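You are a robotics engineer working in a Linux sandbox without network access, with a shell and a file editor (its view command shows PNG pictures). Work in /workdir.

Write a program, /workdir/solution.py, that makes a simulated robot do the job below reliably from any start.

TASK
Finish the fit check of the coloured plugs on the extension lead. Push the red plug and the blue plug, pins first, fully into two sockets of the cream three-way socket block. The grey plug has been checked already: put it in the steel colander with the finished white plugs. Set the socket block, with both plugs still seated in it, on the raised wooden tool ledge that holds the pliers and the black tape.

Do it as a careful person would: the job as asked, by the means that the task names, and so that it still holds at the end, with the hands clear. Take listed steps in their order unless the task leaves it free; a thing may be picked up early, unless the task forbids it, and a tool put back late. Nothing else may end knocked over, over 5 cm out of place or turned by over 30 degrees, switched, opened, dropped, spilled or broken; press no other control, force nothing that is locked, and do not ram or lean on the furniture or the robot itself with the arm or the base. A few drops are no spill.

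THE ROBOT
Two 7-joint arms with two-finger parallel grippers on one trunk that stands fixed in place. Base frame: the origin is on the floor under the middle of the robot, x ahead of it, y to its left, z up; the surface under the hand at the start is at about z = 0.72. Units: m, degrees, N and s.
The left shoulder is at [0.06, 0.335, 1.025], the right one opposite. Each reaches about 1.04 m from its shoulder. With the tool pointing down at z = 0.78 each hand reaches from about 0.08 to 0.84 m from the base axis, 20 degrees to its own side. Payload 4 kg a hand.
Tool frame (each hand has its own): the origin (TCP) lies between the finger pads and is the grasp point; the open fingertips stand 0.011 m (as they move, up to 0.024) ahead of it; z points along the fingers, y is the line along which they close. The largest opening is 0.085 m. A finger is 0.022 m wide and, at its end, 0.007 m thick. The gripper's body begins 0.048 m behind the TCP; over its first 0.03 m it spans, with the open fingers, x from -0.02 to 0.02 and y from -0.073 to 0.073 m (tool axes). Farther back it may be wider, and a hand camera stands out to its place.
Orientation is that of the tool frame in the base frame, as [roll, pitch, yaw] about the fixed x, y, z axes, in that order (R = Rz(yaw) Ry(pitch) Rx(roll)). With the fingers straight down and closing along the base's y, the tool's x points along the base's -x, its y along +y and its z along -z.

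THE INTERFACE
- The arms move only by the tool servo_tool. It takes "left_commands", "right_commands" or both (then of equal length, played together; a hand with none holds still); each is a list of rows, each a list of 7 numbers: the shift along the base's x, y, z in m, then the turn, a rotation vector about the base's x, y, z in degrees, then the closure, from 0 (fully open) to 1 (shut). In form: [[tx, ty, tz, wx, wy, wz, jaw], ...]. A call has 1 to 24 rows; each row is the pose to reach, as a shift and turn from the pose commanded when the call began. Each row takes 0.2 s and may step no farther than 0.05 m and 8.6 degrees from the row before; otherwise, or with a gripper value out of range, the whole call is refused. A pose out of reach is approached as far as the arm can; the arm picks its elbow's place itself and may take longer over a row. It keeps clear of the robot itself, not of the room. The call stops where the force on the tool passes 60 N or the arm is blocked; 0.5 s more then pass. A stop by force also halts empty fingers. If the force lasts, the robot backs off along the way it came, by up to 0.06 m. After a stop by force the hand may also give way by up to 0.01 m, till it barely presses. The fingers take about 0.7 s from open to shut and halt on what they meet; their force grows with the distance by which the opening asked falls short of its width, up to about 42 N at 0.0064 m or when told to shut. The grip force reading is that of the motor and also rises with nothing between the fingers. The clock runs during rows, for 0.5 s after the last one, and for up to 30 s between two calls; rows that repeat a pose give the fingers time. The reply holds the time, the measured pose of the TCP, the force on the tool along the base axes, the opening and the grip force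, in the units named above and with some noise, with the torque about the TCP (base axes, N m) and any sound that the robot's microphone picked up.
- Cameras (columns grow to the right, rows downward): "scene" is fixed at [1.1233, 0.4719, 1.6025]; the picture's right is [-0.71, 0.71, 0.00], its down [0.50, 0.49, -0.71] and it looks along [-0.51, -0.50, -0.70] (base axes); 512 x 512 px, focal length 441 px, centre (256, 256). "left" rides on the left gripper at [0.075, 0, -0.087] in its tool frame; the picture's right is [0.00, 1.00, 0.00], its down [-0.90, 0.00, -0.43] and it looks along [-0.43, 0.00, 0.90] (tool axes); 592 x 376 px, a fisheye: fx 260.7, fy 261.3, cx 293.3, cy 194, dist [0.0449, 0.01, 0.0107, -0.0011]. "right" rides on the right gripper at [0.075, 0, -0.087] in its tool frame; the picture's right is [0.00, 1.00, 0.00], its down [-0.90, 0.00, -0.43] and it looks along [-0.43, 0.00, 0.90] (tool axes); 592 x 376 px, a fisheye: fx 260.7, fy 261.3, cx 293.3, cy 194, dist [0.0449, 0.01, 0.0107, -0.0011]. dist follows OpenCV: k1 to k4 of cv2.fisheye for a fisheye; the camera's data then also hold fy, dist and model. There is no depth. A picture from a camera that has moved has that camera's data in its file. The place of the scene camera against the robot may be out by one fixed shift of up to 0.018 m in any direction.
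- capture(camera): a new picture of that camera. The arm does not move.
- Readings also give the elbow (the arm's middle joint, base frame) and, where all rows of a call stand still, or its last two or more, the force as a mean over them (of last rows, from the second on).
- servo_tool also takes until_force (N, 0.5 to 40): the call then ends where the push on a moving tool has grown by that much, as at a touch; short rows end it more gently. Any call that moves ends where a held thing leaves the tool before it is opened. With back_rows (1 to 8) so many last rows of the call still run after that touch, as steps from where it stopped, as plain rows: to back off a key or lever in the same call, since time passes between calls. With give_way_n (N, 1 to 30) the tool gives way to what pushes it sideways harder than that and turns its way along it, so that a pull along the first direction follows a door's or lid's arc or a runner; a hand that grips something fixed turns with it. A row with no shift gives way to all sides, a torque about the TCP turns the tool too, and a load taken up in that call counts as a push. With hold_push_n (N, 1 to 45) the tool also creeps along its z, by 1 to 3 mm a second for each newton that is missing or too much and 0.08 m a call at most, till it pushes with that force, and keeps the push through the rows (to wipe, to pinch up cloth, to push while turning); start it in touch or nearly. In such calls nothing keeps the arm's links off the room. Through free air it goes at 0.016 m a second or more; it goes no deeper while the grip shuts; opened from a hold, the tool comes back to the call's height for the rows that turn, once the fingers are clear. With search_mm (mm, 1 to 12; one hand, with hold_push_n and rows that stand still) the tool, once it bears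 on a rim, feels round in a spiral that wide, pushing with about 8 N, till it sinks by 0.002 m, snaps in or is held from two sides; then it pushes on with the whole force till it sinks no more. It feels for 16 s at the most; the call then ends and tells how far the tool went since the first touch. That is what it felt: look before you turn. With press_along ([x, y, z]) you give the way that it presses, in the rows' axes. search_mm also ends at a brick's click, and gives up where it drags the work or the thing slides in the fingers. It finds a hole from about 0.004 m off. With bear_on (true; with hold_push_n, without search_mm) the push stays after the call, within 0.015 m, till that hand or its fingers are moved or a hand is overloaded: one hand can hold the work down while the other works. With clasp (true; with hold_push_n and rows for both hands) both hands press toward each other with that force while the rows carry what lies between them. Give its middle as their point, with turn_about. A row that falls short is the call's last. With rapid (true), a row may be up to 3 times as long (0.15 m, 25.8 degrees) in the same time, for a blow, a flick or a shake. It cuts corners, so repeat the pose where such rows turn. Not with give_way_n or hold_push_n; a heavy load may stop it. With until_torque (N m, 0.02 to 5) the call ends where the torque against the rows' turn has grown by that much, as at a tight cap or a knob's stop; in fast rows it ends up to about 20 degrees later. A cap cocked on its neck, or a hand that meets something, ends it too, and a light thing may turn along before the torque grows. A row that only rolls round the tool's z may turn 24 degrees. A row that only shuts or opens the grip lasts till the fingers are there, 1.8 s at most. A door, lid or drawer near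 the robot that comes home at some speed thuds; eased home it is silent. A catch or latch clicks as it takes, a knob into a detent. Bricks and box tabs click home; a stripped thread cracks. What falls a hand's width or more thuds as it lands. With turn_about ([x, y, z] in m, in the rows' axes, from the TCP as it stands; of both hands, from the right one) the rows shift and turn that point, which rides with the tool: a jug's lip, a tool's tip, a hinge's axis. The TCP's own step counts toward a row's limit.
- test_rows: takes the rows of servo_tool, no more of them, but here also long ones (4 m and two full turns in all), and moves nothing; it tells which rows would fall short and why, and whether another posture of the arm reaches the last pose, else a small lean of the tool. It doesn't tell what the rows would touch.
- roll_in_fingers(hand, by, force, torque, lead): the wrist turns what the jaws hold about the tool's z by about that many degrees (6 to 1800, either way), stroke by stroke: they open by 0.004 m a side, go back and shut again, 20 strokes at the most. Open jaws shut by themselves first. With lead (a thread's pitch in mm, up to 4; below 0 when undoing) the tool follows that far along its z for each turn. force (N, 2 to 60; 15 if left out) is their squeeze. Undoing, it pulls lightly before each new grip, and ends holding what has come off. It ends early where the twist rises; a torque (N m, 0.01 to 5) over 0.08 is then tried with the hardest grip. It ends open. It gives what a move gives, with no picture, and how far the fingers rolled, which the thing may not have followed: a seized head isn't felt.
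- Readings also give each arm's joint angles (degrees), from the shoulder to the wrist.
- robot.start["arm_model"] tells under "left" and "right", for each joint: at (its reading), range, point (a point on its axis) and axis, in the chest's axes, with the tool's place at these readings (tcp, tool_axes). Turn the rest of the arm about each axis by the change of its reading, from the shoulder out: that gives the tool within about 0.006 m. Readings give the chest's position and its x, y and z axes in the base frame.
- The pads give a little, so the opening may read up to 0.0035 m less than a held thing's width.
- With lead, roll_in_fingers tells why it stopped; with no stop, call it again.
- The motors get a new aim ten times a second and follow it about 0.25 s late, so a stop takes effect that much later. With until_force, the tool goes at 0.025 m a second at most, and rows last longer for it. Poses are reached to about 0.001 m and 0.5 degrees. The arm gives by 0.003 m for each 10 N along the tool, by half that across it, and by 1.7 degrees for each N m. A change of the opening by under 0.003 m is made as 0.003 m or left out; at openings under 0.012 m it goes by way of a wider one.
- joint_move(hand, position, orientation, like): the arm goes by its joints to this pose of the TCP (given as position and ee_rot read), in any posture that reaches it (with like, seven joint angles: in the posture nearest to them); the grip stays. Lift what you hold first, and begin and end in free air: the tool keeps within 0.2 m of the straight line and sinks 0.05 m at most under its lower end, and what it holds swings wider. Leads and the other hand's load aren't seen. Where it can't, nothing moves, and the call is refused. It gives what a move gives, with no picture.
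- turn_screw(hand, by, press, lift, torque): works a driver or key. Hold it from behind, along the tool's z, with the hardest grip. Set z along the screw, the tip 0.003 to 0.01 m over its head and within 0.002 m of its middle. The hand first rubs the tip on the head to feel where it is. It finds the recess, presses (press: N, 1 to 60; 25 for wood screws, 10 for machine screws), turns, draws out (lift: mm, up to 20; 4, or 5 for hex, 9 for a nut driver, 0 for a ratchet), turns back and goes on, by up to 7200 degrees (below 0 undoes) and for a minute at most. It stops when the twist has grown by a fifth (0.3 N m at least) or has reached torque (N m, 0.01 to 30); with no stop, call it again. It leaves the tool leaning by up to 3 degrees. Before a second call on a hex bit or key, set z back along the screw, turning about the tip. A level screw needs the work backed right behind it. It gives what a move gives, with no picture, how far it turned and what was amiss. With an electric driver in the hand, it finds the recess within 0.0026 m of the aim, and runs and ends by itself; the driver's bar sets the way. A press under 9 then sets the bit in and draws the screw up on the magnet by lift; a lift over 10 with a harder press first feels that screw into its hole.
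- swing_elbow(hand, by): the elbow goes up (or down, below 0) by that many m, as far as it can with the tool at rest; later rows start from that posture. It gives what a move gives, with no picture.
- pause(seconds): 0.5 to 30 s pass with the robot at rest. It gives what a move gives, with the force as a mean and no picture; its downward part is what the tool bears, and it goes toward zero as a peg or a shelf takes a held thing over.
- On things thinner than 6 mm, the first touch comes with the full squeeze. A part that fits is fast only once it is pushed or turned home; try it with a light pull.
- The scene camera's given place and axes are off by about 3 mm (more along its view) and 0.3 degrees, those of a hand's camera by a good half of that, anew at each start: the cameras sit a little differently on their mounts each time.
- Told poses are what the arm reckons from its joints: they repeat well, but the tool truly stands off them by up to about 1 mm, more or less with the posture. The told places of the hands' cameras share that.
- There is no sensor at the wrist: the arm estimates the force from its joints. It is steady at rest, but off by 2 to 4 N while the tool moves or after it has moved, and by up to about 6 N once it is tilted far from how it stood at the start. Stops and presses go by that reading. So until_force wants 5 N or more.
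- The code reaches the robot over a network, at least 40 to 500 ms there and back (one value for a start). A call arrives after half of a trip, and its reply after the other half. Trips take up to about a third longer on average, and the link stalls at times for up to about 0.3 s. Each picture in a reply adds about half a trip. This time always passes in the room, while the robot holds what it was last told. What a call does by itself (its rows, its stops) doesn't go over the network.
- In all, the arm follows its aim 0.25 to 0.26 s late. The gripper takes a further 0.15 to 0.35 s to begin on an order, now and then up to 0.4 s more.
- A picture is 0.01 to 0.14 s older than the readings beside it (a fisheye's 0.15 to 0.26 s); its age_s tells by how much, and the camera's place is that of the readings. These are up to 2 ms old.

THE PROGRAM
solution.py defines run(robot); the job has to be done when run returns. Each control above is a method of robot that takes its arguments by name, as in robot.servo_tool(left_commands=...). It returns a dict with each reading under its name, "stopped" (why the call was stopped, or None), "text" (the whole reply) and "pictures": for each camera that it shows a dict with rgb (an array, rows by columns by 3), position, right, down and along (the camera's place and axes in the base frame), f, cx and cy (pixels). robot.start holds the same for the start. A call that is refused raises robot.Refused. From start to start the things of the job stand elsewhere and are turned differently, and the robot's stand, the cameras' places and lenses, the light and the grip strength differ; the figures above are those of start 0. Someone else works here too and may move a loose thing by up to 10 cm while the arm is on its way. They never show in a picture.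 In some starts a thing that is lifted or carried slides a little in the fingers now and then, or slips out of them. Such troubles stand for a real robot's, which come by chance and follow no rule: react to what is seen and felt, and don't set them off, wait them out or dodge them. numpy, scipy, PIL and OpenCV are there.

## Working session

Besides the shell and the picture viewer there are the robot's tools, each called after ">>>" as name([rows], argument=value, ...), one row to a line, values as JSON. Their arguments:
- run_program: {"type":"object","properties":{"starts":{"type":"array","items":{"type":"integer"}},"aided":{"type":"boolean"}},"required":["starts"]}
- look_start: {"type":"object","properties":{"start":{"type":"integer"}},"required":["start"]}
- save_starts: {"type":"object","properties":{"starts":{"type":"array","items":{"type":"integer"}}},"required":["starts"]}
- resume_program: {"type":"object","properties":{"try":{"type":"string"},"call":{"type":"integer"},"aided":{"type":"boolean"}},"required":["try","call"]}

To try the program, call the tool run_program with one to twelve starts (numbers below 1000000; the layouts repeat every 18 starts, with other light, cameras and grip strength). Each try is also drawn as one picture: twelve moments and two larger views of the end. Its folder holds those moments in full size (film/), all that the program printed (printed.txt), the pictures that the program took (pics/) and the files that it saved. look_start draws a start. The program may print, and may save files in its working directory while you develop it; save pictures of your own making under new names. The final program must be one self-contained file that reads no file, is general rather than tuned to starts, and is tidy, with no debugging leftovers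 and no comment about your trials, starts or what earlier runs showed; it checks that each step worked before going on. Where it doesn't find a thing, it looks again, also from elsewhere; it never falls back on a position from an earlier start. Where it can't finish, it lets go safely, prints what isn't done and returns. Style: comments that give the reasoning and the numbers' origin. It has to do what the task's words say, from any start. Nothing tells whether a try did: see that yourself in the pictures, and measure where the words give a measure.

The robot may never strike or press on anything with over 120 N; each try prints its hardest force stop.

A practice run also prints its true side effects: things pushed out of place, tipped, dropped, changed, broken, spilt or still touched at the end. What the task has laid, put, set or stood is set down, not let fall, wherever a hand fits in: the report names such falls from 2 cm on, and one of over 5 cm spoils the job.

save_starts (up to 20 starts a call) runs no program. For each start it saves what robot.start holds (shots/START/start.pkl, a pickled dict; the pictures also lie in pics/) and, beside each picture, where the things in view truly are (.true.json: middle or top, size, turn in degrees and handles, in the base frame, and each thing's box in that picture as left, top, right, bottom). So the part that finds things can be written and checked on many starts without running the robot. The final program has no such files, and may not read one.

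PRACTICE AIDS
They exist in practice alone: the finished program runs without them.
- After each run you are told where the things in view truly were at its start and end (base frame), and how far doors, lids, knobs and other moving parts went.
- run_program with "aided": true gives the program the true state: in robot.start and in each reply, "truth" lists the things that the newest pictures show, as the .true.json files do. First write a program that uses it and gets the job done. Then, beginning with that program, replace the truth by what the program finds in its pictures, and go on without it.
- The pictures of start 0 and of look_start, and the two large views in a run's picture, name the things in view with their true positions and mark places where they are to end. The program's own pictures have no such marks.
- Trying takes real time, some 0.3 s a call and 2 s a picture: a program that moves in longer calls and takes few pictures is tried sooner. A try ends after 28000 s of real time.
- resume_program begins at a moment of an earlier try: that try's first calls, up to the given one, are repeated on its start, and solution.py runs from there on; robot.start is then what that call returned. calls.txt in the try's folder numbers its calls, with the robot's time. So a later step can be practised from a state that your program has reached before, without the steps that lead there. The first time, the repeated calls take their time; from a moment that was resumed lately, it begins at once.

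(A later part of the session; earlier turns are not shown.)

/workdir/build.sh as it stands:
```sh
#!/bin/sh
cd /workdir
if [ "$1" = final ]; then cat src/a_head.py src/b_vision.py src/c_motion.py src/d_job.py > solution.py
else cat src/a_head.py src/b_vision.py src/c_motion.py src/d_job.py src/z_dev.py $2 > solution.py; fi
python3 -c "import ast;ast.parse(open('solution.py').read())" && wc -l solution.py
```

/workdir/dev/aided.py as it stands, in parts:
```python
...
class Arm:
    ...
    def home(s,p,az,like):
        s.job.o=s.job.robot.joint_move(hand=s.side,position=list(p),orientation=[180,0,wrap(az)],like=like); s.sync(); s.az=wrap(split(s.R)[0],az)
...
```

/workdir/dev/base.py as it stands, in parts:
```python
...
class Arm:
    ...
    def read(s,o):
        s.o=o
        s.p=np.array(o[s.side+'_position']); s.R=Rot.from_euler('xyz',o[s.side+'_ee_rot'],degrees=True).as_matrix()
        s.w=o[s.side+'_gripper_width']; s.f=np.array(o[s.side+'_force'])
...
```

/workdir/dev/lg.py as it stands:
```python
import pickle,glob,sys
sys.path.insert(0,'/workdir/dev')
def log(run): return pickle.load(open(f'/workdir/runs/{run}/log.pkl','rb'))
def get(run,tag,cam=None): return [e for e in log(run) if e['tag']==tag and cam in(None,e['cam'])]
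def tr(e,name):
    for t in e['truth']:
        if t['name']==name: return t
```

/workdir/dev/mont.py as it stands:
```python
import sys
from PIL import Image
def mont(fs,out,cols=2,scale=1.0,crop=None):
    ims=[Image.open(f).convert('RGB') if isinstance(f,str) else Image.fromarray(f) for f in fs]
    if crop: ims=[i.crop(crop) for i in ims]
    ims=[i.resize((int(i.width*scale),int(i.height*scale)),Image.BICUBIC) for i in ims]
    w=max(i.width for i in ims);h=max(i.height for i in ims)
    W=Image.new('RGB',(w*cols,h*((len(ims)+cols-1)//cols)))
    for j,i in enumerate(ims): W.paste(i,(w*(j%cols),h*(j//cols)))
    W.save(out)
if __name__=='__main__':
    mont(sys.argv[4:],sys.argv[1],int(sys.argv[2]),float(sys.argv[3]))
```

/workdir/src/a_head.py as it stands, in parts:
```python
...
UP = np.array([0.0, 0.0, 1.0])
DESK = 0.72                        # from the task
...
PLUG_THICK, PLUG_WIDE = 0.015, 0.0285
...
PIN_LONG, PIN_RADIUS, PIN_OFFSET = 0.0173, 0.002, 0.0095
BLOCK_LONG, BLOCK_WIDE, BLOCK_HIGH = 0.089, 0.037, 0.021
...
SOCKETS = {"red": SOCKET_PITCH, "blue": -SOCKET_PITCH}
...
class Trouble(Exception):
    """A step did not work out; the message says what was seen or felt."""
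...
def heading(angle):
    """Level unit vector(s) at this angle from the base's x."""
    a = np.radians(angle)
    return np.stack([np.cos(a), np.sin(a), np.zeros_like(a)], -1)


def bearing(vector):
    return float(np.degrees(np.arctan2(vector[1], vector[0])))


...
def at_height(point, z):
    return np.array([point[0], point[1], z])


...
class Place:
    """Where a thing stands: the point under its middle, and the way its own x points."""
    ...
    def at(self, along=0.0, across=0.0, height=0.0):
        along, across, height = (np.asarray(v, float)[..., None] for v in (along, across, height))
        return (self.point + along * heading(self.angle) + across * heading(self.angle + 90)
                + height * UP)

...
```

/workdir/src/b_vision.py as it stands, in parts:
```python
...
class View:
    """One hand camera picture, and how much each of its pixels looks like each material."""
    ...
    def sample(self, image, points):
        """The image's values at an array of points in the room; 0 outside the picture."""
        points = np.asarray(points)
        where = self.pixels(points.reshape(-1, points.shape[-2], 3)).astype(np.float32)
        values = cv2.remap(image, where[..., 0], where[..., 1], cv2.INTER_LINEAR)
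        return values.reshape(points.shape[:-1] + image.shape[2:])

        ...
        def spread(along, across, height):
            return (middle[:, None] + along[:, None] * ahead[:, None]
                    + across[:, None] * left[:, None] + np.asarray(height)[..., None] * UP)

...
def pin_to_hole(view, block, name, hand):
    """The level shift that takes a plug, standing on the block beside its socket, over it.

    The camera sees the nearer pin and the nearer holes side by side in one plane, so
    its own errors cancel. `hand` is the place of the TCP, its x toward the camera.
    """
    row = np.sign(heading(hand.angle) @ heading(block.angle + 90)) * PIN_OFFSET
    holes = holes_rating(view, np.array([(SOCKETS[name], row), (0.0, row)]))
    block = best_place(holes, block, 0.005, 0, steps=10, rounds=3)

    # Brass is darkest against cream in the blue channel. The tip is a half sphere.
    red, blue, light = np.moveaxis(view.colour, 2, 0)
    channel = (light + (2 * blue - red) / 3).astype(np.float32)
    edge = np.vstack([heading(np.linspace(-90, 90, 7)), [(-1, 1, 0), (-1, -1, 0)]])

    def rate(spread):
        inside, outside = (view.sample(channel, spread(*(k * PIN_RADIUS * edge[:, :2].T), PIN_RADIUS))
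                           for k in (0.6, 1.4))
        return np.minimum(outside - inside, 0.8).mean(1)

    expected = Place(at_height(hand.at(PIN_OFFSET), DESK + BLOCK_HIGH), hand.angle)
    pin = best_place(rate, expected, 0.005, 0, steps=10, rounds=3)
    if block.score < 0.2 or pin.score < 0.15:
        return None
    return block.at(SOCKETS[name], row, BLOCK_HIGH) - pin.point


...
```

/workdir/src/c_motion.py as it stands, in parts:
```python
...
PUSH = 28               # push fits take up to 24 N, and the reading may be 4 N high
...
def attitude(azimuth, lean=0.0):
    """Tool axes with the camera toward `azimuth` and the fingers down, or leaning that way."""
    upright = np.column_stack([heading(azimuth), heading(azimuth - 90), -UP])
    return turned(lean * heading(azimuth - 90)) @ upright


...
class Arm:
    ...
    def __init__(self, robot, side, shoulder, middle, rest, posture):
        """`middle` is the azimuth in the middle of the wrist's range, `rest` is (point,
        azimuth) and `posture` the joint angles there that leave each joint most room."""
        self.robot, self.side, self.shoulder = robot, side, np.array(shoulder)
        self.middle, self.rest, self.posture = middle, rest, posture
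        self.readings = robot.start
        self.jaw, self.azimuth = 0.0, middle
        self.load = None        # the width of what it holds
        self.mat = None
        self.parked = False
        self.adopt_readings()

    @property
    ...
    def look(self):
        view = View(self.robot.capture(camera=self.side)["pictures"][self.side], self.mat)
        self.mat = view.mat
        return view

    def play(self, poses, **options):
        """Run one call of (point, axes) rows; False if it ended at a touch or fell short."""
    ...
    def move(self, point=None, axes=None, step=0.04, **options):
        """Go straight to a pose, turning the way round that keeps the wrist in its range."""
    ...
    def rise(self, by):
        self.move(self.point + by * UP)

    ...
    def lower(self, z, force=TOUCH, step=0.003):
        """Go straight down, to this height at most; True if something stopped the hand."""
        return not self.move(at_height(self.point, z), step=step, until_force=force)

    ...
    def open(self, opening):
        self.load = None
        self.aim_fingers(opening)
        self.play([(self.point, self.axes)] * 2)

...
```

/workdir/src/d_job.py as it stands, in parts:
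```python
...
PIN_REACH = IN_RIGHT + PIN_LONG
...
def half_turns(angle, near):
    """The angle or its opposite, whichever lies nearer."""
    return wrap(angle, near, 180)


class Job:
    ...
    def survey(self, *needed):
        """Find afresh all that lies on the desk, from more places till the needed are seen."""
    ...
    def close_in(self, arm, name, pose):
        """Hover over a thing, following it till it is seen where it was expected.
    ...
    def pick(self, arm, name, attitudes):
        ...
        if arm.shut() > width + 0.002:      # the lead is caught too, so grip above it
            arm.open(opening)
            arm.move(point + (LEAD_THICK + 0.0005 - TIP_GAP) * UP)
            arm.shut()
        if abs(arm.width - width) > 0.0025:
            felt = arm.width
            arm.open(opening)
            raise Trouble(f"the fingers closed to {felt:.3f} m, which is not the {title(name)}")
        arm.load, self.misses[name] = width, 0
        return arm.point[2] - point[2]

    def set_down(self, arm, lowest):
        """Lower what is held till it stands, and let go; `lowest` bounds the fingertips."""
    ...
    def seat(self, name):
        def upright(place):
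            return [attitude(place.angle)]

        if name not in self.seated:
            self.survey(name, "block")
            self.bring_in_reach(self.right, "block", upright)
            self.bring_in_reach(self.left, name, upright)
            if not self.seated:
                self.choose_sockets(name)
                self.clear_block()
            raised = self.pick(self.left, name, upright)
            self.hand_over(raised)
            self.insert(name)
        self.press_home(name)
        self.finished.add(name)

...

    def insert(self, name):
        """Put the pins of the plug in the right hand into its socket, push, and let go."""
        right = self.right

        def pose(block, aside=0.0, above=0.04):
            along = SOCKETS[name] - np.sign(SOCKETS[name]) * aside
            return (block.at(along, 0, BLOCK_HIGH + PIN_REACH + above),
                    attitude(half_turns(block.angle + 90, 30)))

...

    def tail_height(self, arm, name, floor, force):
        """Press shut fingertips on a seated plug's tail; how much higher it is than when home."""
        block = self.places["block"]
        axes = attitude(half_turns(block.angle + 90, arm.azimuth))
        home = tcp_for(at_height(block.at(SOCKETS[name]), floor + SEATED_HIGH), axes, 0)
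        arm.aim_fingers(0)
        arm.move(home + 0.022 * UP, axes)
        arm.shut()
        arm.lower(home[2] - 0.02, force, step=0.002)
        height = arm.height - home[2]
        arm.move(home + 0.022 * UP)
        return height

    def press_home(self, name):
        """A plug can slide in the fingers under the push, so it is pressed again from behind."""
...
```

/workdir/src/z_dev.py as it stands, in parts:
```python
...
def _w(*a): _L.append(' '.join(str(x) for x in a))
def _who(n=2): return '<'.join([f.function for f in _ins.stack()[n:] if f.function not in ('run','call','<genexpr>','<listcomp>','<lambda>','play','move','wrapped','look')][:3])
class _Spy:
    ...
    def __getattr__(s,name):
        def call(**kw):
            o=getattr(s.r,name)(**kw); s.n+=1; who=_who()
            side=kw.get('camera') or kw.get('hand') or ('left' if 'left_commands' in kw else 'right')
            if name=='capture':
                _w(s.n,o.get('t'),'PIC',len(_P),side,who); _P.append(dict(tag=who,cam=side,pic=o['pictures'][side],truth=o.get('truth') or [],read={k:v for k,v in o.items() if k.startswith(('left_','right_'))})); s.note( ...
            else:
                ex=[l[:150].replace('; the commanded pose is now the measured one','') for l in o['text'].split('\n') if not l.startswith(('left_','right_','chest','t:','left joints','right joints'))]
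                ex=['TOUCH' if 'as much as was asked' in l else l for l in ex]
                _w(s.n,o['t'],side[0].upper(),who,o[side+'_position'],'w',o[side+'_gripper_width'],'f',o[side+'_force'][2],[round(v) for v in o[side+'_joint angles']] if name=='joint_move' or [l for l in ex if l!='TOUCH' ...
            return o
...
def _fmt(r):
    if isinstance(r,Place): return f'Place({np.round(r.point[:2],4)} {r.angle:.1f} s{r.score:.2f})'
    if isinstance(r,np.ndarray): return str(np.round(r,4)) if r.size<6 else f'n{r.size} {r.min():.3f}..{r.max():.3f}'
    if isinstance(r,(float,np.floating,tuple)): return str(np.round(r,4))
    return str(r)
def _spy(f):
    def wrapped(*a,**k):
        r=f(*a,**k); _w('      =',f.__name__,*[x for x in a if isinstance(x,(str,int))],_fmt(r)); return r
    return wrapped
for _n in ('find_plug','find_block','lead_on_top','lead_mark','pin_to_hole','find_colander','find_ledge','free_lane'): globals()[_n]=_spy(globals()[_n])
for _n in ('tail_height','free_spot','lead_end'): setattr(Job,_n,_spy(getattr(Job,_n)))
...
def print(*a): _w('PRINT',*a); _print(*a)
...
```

```bash
cd /workdir && grep -v "find_plug\|travel<\|rise<" runs/010_start39/log.txt | cut -c1-150 | awk 'NR<400' | grep -v " open<\|^ *T \(grey\|steel\)" | head -150
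```

```text
1 2.3 L park<<module><_run_code [0.5, 0.2505, 0.9999] w 0.0852 f 1.1 [2, 22, -12, 88, 5, 70, 166]
2 11.2 R park<<module><_run_code [0.5001, -0.3001, 0.9999] w 0.0852 f -1.3 [1, 21, -4, 90, 2, 70, -5]
4 None PIC 0 right survey<seat<<module>
      = find_block Place([ 0.5912 -0.1652] 80.4 s1.28)
7 None PIC 1 right close_in<clear_block<seat
      = find_block Place([ 0.5905 -0.1646] 80.4 s1.57)
      = lead_on_top []
8 20.8 R park<pick<seat [0.5912, -0.1652, 0.9404] w 0.0852 f -2.0 
9 23.0 R park<pick<seat [0.4993, -0.3004, 0.9997] w 0.0852 f -1.0 [1, 20, -3, 90, 1, 69, -5]
12 None PIC 2 left close_in<pick<seat
13 28.5 L pick<seat<<module> [0.5477, 0.0218, 0.7722] w 0.0391 f 0.6 
14 30.7 L lower<pick<seat [0.5476, 0.0218, 0.7458] w 0.0391 f 1.8 
15 32.7 L shut<pick<seat [0.5475, 0.022, 0.7462] w 0.0283 f 4.3 
16 34.2 L hand_over<seat<<module> [0.5479, 0.0223, 0.8308] w 0.0283 f -1.2 
17 37.5 L hand_over<seat<<module> [0.5141, -0.0646, 0.8496] w 0.0283 f 2.8 
18 40.6 R hand_over<seat<<module> [0.5605, -0.1092, 0.902] w 0.036 f -2.1 
19 42.2 R hand_over<seat<<module> [0.5338, -0.0831, 0.8547] w 0.036 f -0.8 
20 44.4 R shut<hand_over<seat [0.5343, -0.0836, 0.8544] w 0.0151 f -0.3 
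22 47.5 L hand_over<seat<<module> [0.4806, -0.0308, 0.8862] w 0.0499 f 3.2 
23 50.4 L hand_over<seat<<module> [0.4503, 0.1195, 0.9502] w 0.0499 f 2.2 
24 53.2 L park<hand_over<seat [0.5, 0.2504, 1.0002] w 0.0499 f 0.2 [2, 22, -12, 88, 5, 70, 166]
27 None PIC 3 right close_in<insert<seat
      T red plug [0.586, -0.192, 0.81] 171.0 0
      = find_block Place([ 0.5907 -0.165 ] 80.4 s1.45)
28 60.0 R insert<seat<<module> [0.5885, -0.183, 0.806] w 0.0151 f -0.2 
29 62.6 R lower<insert<seat [0.5877, -0.1829, 0.7877] w 0.0149 f 1.1  TOUCH
30 None PIC 4 right insert<seat<<module>
      T red plug [0.587, -0.183, 0.768] 171.0 0
      = pin_to_hole red [ 0.0021 -0.0063  0.    ]
32 65.5 R insert<seat<<module> [0.5904, -0.1897, 0.7904] w 0.0149 f 0.3 
33 67.4 R lower<insert<seat [0.59, -0.1894, 0.7876] w 0.0149 f 0.9  TOUCH
34 68.5 R insert<seat<<module> [0.5902, -0.1896, 0.7897] w 0.0149 f -1.1 
35 81.4 R insert<seat<<module> [0.5948, -0.1939, 0.7759] w 0.0149 f -0.4 [17, 50, 4, 82, -4, 48, -20] the right tool went since the first touch: [0.00
36 84.9 R lower<insert<seat [0.5957, -0.1937, 0.7705] w 0.0149 f 1.1 [17, 50, 4, 82, -4, 48, -20] heard: snap TOUCH
40 None PIC 5 right close_in<press_home<seat
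      T red plug [0.595, -0.193, 0.751] 171.0 0
      T three-way [0.599, -0.166, 0.73] -9.0 0
      = find_block Place([ 0.6019 -0.164 ] -98.5 s1.78)
41 92.3 R tail_height<press_home<seat [0.5975, -0.1919, 0.8236] w 0.0 f -1.5 
42 93.8 R shut<tail_height<press_home [0.5975, -0.1919, 0.8236] w 0.0 f -1.5 
43 99.0 R lower<tail_height<press_home [0.5981, -0.1916, 0.8015] w 0.0 f 2.3  TOUCH
44 100.1 R tail_height<press_home<seat [0.5967, -0.1918, 0.823] w 0.0 f 0.8 
      = tail_height red 28 -0.0007
47 None PIC 6 right survey<seat<<module>
      = find_block Place([ 0.6016 -0.1641] -100.4 s1.53)
48 107.5 R park<pick<seat [0.4996, -0.3002, 1.0] w 0.0 f -0.4 [1, 20, -3, 90, 1, 70, -5]
51 None PIC 7 left close_in<pick<seat
52 113.4 L pick<seat<<module> [0.5475, -0.0773, 0.7726] w 0.04 f 1.3 
53 115.5 L lower<pick<seat [0.547, -0.0778, 0.7454] w 0.04 f 3.1 
54 117.6 L shut<pick<seat [0.547, -0.0779, 0.7457] w 0.0283 f 3.7 
55 119.2 L hand_over<seat<<module> [0.5468, -0.0777, 0.8302] w 0.0283 f 0.1 
56 122.8 L hand_over<seat<<module> [0.5141, -0.0643, 0.8486] w 0.0283 f 3.5 
57 125.9 R hand_over<seat<<module> [0.5599, -0.1095, 0.9022] w 0.036 f -1.7 
58 127.6 R hand_over<seat<<module> [0.5337, -0.0829, 0.8546] w 0.036 f -2.3 
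59 129.7 R shut<hand_over<seat [0.5341, -0.0838, 0.8542] w 0.0149 f -3.2 
61 133.0 L hand_over<seat<<module> [0.4808, -0.0305, 0.8861] w 0.0499 f 2.0 
62 135.9 L hand_over<seat<<module> [0.4497, 0.1203, 0.9499] w 0.0499 f 2.2 
63 138.7 L park<hand_over<seat [0.5007, 0.2496, 0.9997] w 0.0499 f -0.5 [2, 22, -12, 89, 5, 70, 165]
66 None PIC 8 right close_in<insert<seat
      T blue plug [0.607, -0.136, 0.812] 170.0 0
      = find_block Place([ 0.6019 -0.1641] -98.9 s1.45)
67 146.1 R insert<seat<<module> [0.6056, -0.1452, 0.8058] w 0.0149 f 1.5 
68 148.9 R lower<insert<seat [0.6055, -0.1454, 0.7884] w 0.0149 f 1.1  TOUCH
69 None PIC 9 right insert<seat<<module>
      T blue plug [0.605, -0.145, 0.768] 171.0 0
      = pin_to_hole blue [-0.0015  0.0071  0.    ]
71 151.9 R insert<seat<<module> [0.6036, -0.1384, 0.7912] w 0.0149 f 0.2 
72 155.0 R lower<insert<seat [0.6042, -0.1379, 0.777] w 0.0149 f -0.3  TOUCH
73 158.6 R lower<insert<seat [0.6049, -0.1378, 0.7713] w 0.0149 f 1.2 [22, 52, 5, 77, -5, 50, -25] heard: snap TOUCH
77 None PIC 10 right close_in<press_home<seat
      T blue plug [0.605, -0.138, 0.751] 171.0 0
      = find_block Place([ 0.6024 -0.1641] -97.8 s1.77)
78 165.7 R tail_height<press_home<seat [0.605, -0.1367, 0.8233] w 0.0 f 0.8 
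79 167.1 R shut<tail_height<press_home [0.6051, -0.1367, 0.8234] w 0.0 f 0.9 
80 172.5 R lower<tail_height<press_home [0.6056, -0.1363, 0.8015] w 0.0 f 2.4  TOUCH
81 173.6 R tail_height<press_home<seat [0.6055, -0.1367, 0.8234] w 0.0 f -2.4 
      = tail_height blue 28 -0.0007
84 None PIC 11 right survey<put_grey_away<<module>
      = find_block Place([ 0.6037 -0.1635] -97.8 s1.71)
86 182.0 R see_colander<put_grey_away<<module> [0.6793, -0.2003, 0.9593] w 0.0 f 0.4 
87 None PIC 12 right see_colander<put_grey_away<<module>
      = find_colander Place([ 0.8217 -0.1951] 0.0 s0.96)
90 None PIC 13 right close_in<pick<put_grey_away
91 188.8 R pick<put_grey_away<<module> [0.5929, -0.2988, 0.7739] w 0.04 f -0.4 
92 190.9 R lower<pick<put_grey_away [0.5932, -0.2989, 0.7469] w 0.04 f 0.1 
93 193.0 R shut<pick<put_grey_away [0.5929, -0.299, 0.7473] w 0.0283 f 0.3 
94 194.8 R put_grey_away<<module><_run_code [0.5929, -0.2989, 0.8695] w 0.0283 f -0.8 
95 197.0 R put_grey_away<<module><_run_code [0.8007, -0.1949, 0.8787] w 0.0283 f 0.0 
96 None PIC 14 right put_grey_away<<module><_run_code
      = find_colander Place([ 0.8279 -0.1953] 0.0 s0.89)
97 199.0 R put_grey_away<<module><_run_code [0.8009, -0.195, 0.8044] w 0.0283 f 0.3 
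98 202.9 R lower<set_down<put_grey_away [0.8017, -0.1959, 0.7691] w 0.0283 f -0.3  TOUCH
100 206.5 R put_grey_away<<module><_run_code [0.8012, -0.1956, 0.8901] w 0.0391 f -0.1 
101 None PIC 15 right put_grey_away<<module><_run_code
      = find_colander Place([ 0.8266 -0.1921] 0.0 s0.86)
103 None PIC 16 right survey<shelve_block<<module>
      = find_block Place([ 0.6029 -0.1633] -98.1 s1.70)
106 None PIC 17 right lead_end<shelve_block<<module>
      = find_block Place([ 0.6039 -0.163 ] -98.1 s1.49)
      = lead_mark 1 0.3006
109 None PIC 18 right lead_end<shelve_block<<module>
      = find_block Place([ 0.6025 -0.1649] -97.4 s1.27)
      = lead_mark -1 0.0468
      = lead_end 1
110 221.2 R park<shelve_block<<module> [0.6011, -0.0318, 0.9403] w 0.0391 f -2.1 
111 223.9 R park<shelve_block<<module> [0.4997, -0.3, 1.0002] w 0.0391 f -1.2 [2, 20, -2, 90, 1, 69, -4]
112 225.0 L see_ledge<shelve_block<<module> [0.4992, 0.2512, 1.0006] w 0.0499 f -0.2 
113 None PIC 19 left see_ledge<shelve_block<<module>
      = find_ledge Place([0.4811 0.2843] -0.8 s0.85)
114 227.4 L see_ledge<shelve_block<<module> [0.5904, 0.2841, 1.001] w 0.0499 f -0.3 
115 None PIC 20 left see_ledge<shelve_block<<module>
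      = find_ledge Place([0.4837 0.2837] -0.2 s0.70)
      = free_lane [0.071 0.046]
118 None PIC 21 left close_in<pick<shelve_block
      = find_block Place([ 0.6007 -0.1671] -98.1 s1.96)
119 237.1 L pick<shelve_block<<module> [0.6011, -0.158, 0.7734] w 0.0552 f 1.8 
120 239.1 L lower<pick<shelve_block [0.6013, -0.1585, 0.7484] w 0.0552 f 3.1 
121 241.2 L shut<pick<shelve_block [0.6013, -0.1585, 0.7488] w 0.0372 f 3.2 
123 245.4 L shelve_block<<module><_run_code [0.5529, 0.0977, 0.8589] w 0.0367 f -2.0 
124 247.0 L shelve_block<<module><_run_code [0.5536, 0.2107, 0.8585] w 0.0367 f -0.1 
125 249.9 L lower<shelve_block<<module> [0.5537, 0.2107, 0.8375] w 0.0367 f 4.1  TOUCH
126 251.9 L shelve_block<<module><_run_code [0.5546, 0.2813, 0.8377] w 0.0367 f 0.1 
127 253.4 L lower<set_down<shelve_block [0.5549, 0.2814, 0.8372] w 0.0367 f 1.9  TOUCH
130 260.2 L tail_height<shelve_block<<module> [0.5543, 0.2451, 0.9096] w 0.0 f 0.7 
131 261.7 L shut<tail_height<shelve_block [0.5543, 0.2453, 0.9096] w 0.0 f 1.0 
132 266.9 L lower<tail_height<shelve_block [0.5548, 0.2445, 0.8863] w 0.0 f 2.8  TOUCH
133 268.0 L tail_height<shelve_block<<module> [0.554, 0.2462, 0.9085] w 0.0 f 0.5 
      = tail_height red 28 -0.0009
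134 269.3 L tail_height<shelve_block<<module> [0.5543, 0.3025, 0.9086] w 0.0 f 0.6 
135 270.8 L shut<tail_height<shelve_block [0.5544, 0.3022, 0.9085] w 0.0 f 0.9 
136 275.9 L lower<tail_height<shelve_block [0.5549, 0.3022, 0.8863] w 0.0 f 2.9  TOUCH
137 276.9 L tail_height<shelve_block<<module> [0.5544, 0.3012, 0.9089] w 0.0 f -0.1 
      = tail_height blue 28 -0.0009
138 278.8 L park<shelve_block<<module> [0.5545, 0.3014, 0.9384] w 0.0 f -0.2 
139 280.4 L park<shelve_block<<module> [0.4993, 0.2496, 0.9998] w 0.0 f 1.5 [2, 22, -12, 89, 5, 70, 165]
PRINT all done
```

```bash
cd /workdir && python3 -c "
import sys,glob; sys.path.insert(0,'dev')
from lg import *
from mont import mont
L=log('010_start39')
mont([L[4]['pic']['rgb'],L[9]['pic']['rgb']],'pics/m_t.png',2,7.0,crop=(240,165,350,235))
mont([L[17]['pic']['rgb'],L[18]['pic']['rgb']],'pics/m_t2.png',2,1.3)
"
```

```text
(no output)
```

View /workdir/pics/m_t.png

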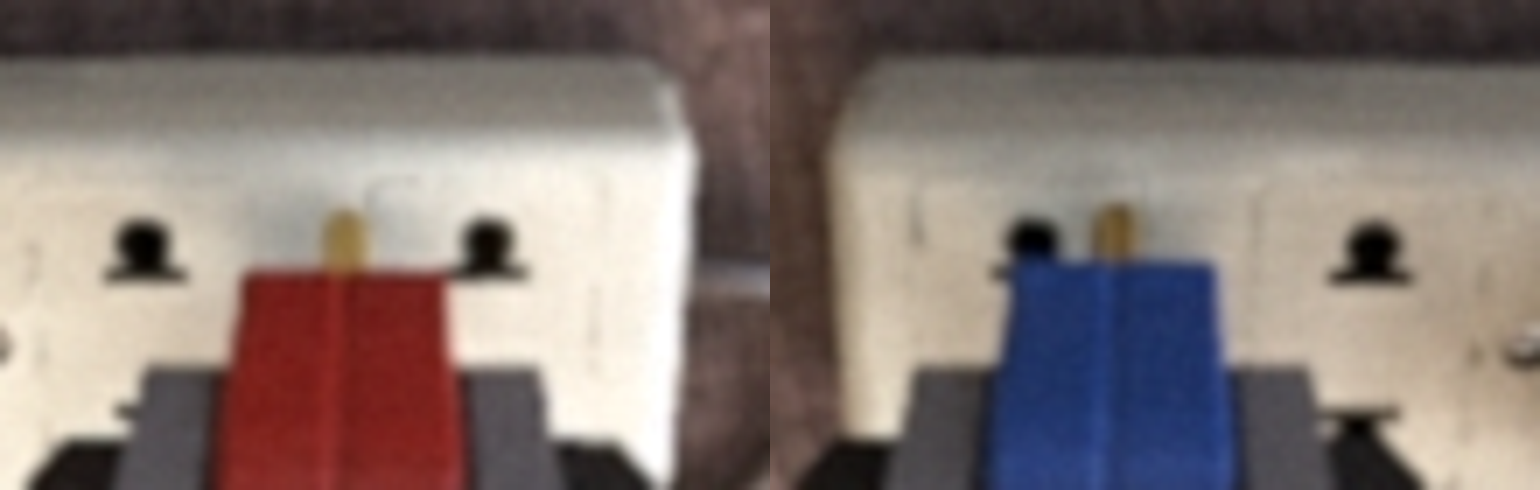

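View /workdir/pics/m_t2.png

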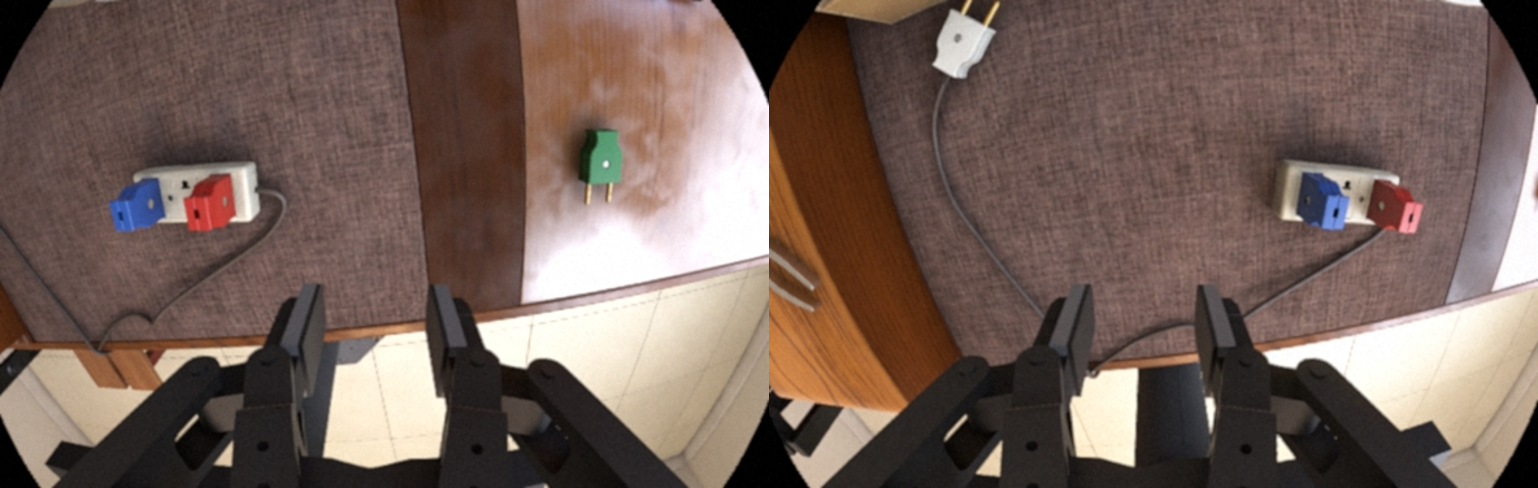

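```bash
cd /workdir && python3 - <<'E'
p='src/b_vision.py'; s=open(p).read()
a=s.index("    # Brass is darkest against cream"); b=s.index("    expected = Place(at_height(hand.at(PIN_OFFSET)")
s=s[:a]+'''    # Only the pin is yellow; its edge is sharper in brightness. Its tip is a half sphere.
    edge = PIN_RADIUS * np.vstack([heading(np.linspace(-90, 90, 7))[:, :2], [(-1, 1), (-1, -1)]])

    def rate(spread):
        inside, outside = (view.sample(view.colour, spread(*(k * edge.T), PIN_RADIUS))
                           for k in (0.55, 1.45))
        step = outside - inside
        return (step[..., 1] + 0.5 * np.minimum(step[..., 2], 0.3)).mean(1)

'''+s[b:]
open(p,'w').write(s)
p='src/d_job.py'; s=open(p).read()
a=s.index("    def insert(self, name):"); b=s.index("    def tail_height")
s=s[:a]+'''    def enter_socket(self, name):
        """Try to lower the pins of the plug in the right hand into their holes."""
        def pose(block, share=1.0, above=0.04):
            return (block.at(share * SOCKETS[name], 0, BLOCK_HIGH + PIN_REACH + above),
                    attitude(half_turns(block.angle + 90, 30)))

        right = self.right
        self.close_in(right, "block", pose)
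        # Standing the pins on the block midway between two sockets tells how far they
        # stick out of the hand, and brings them into the plane of the holes.
        block = self.places["block"]
        point, axes = pose(block, 0.5, 0.0)
        right.move(point + 0.016 * UP, axes)
        touched = right.lower(point[2] - 0.008)
        top = right.height
        shift = pin_to_hole(right.look(), block, name, Place(right.point, right.azimuth))
        if touched and shift is not None:
            right.rise(0.003)
            right.move(right.point + shift, step=0.005)
            right.lower(top - PIN_LONG, step=0.002)
            if right.height > top - 0.004:      # on the holes' rims: feel round for them
                right.move(at_height(right.point, top + 0.002))
                right.play([(right.point, right.axes)] * 3, hold_push_n=10, search_mm=4)
            if right.height < top - 0.004:
                return True
        right.move(at_height(right.point, top + 0.04))
        return False

    def insert(self, name):
        """Push the plug in the right hand into its socket and let go; True if it snapped home."""
        right = self.right
        right.heard.clear()
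        if not any(self.enter_socket(name) for _ in range(4)):
            raise Trouble(f"the pins of the {name} plug do not enter the socket")
        right.lower(right.point[2] - PIN_LONG - 0.025, PUSH, step=0.002)
        right.open(PLUG_THICK + 0.012)
        right.rise(0.045)
        self.seated.append(name)
        return any("snap" in sound for sound in right.heard)

'''+s[b:]
s=s.replace('''        if name not in self.seated:
            self.survey(name, "block")''','''        snapped = False
        if name not in self.seated:
            self.survey(name, "block")''')
s=s.replace('''            self.insert(name)
        self.press_home(name)
''','''            snapped = self.insert(name)
        if not snapped:
            self.press_home(name)
''')
s=s.replace('''        arm.load, self.misses[name] = width, 0
''','''        arm.load, self.misses[name] = width, 0
        if name != "block":
            del self.places[name]
''')
open(p,'w').write(s)
p='src/c_motion.py'; s=open(p).read()
s=s.replace('''        self.mat = None
        self.parked''','''        self.mat = None         # the mat's colour in its camera
        self.heard = []
        self.parked''')
s=s.replace('''        self.parked = False
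        stopped = self''','''        self.parked = False
        self.heard += [line for line in self.readings["text"].splitlines() if "heard" in line]
        stopped = self''')
open(p,'w').write(s)
p='src/z_dev.py'; s=open(p).read()
s=s.replace("'play','move','wrapped','look')","'play','move','wrapped','look','<module>','_run_code','_run_module_as_main')")
s=s.replace("_w(s.n,o.get('t'),'PIC'","_w(s.n,'PIC'")
s=s.replace('''r=f(*a,**k); _w(''','''r=f(*a,**k)
        if _P and f.__name__.startswith(('find','lead_on','lead_m','pin')): _P[-1].setdefault('calls',[]).append((f.__name__,[(tuple(x.point),x.angle) if isinstance(x,Place) else x for x in a[1:] if not isinstance(x,Grid)].__repr__(),(r.point,r.angle,r.score) if isinstance(r,Place) else r))
        _w(''')
s=s.replace("_fmt(r)); return r","_fmt(r))\n        return r")
open(p,'w').write(s)
E
cat > dev/pin.py <<'E'
import sys,glob; sys.path.insert(0,'/workdir/dev')
exec(open('/workdir/src/a_head.py').read()+open('/workdir/src/b_vision.py').read())
from lg import *
np.set_printoptions(precision=2,suppress=True,linewidth=200)
E=[]
for r in sorted(sum([glob.glob('runs/'+a+'*') for a in sys.argv[1:]],[])):
    L=log(r[5:]); mat=View(L[0]['pic']).mat
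    for j,e in enumerate(L):
        if not e['tag'].startswith(('insert','enter_socket')) or not e['truth']: continue
        v=View(e['pic'],mat); b=tr(e,'three-way socket block')
        c=[(n,tr(e,n+' plug')) for n in('red','blue') if tr(e,n+' plug') and 0.762<tr(e,n+' plug')['centre'][2]<0.775]
        if not c or not b: continue
        n,t=c[0]; pc=np.array(t['centre']); bc=np.array(b['centre']); ang=b['yaw']+90
        if np.sign((pc-bc)@heading(ang))!=np.sign(SOCKETS[n]): ang+=180
        blk=Place(at_height(bc,DESK),ang); z=np.array([0,0,-1.]); x=v.axes[1]*-0.90+v.axes[2]*-0.43; az=bearing(x)
        tcp=v.origin-0.075*heading(az)-0.087*UP
        sh=pin_to_hole(v,blk,n,Place(tcp,az)); true=at_height(blk.at(SOCKETS[n])-pc,0)
        if sh is None: print(r,j,n,None); continue
        d=(sh-true)*1e3; err=[d@heading(az),d@heading(az-90)*np.sign(true@heading(az-90))]; E.append(err)
        if np.abs(err).max()>1.2 or len(sys.argv)<3: print(r,j,n,np.array(err))
E=np.array(E); print(len(E),'mean',E.mean(0),'sd',E.std(0))
E
python3 dev/pin.py 010; ./build.sh dev
```

```text
runs/010_start39 4 red [-0.09  0.35]
runs/010_start39 9 blue [ 0.45 -0.5 ]
2 mean [ 0.18 -0.08] sd [0.27 0.43]
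1174 solution.py
```

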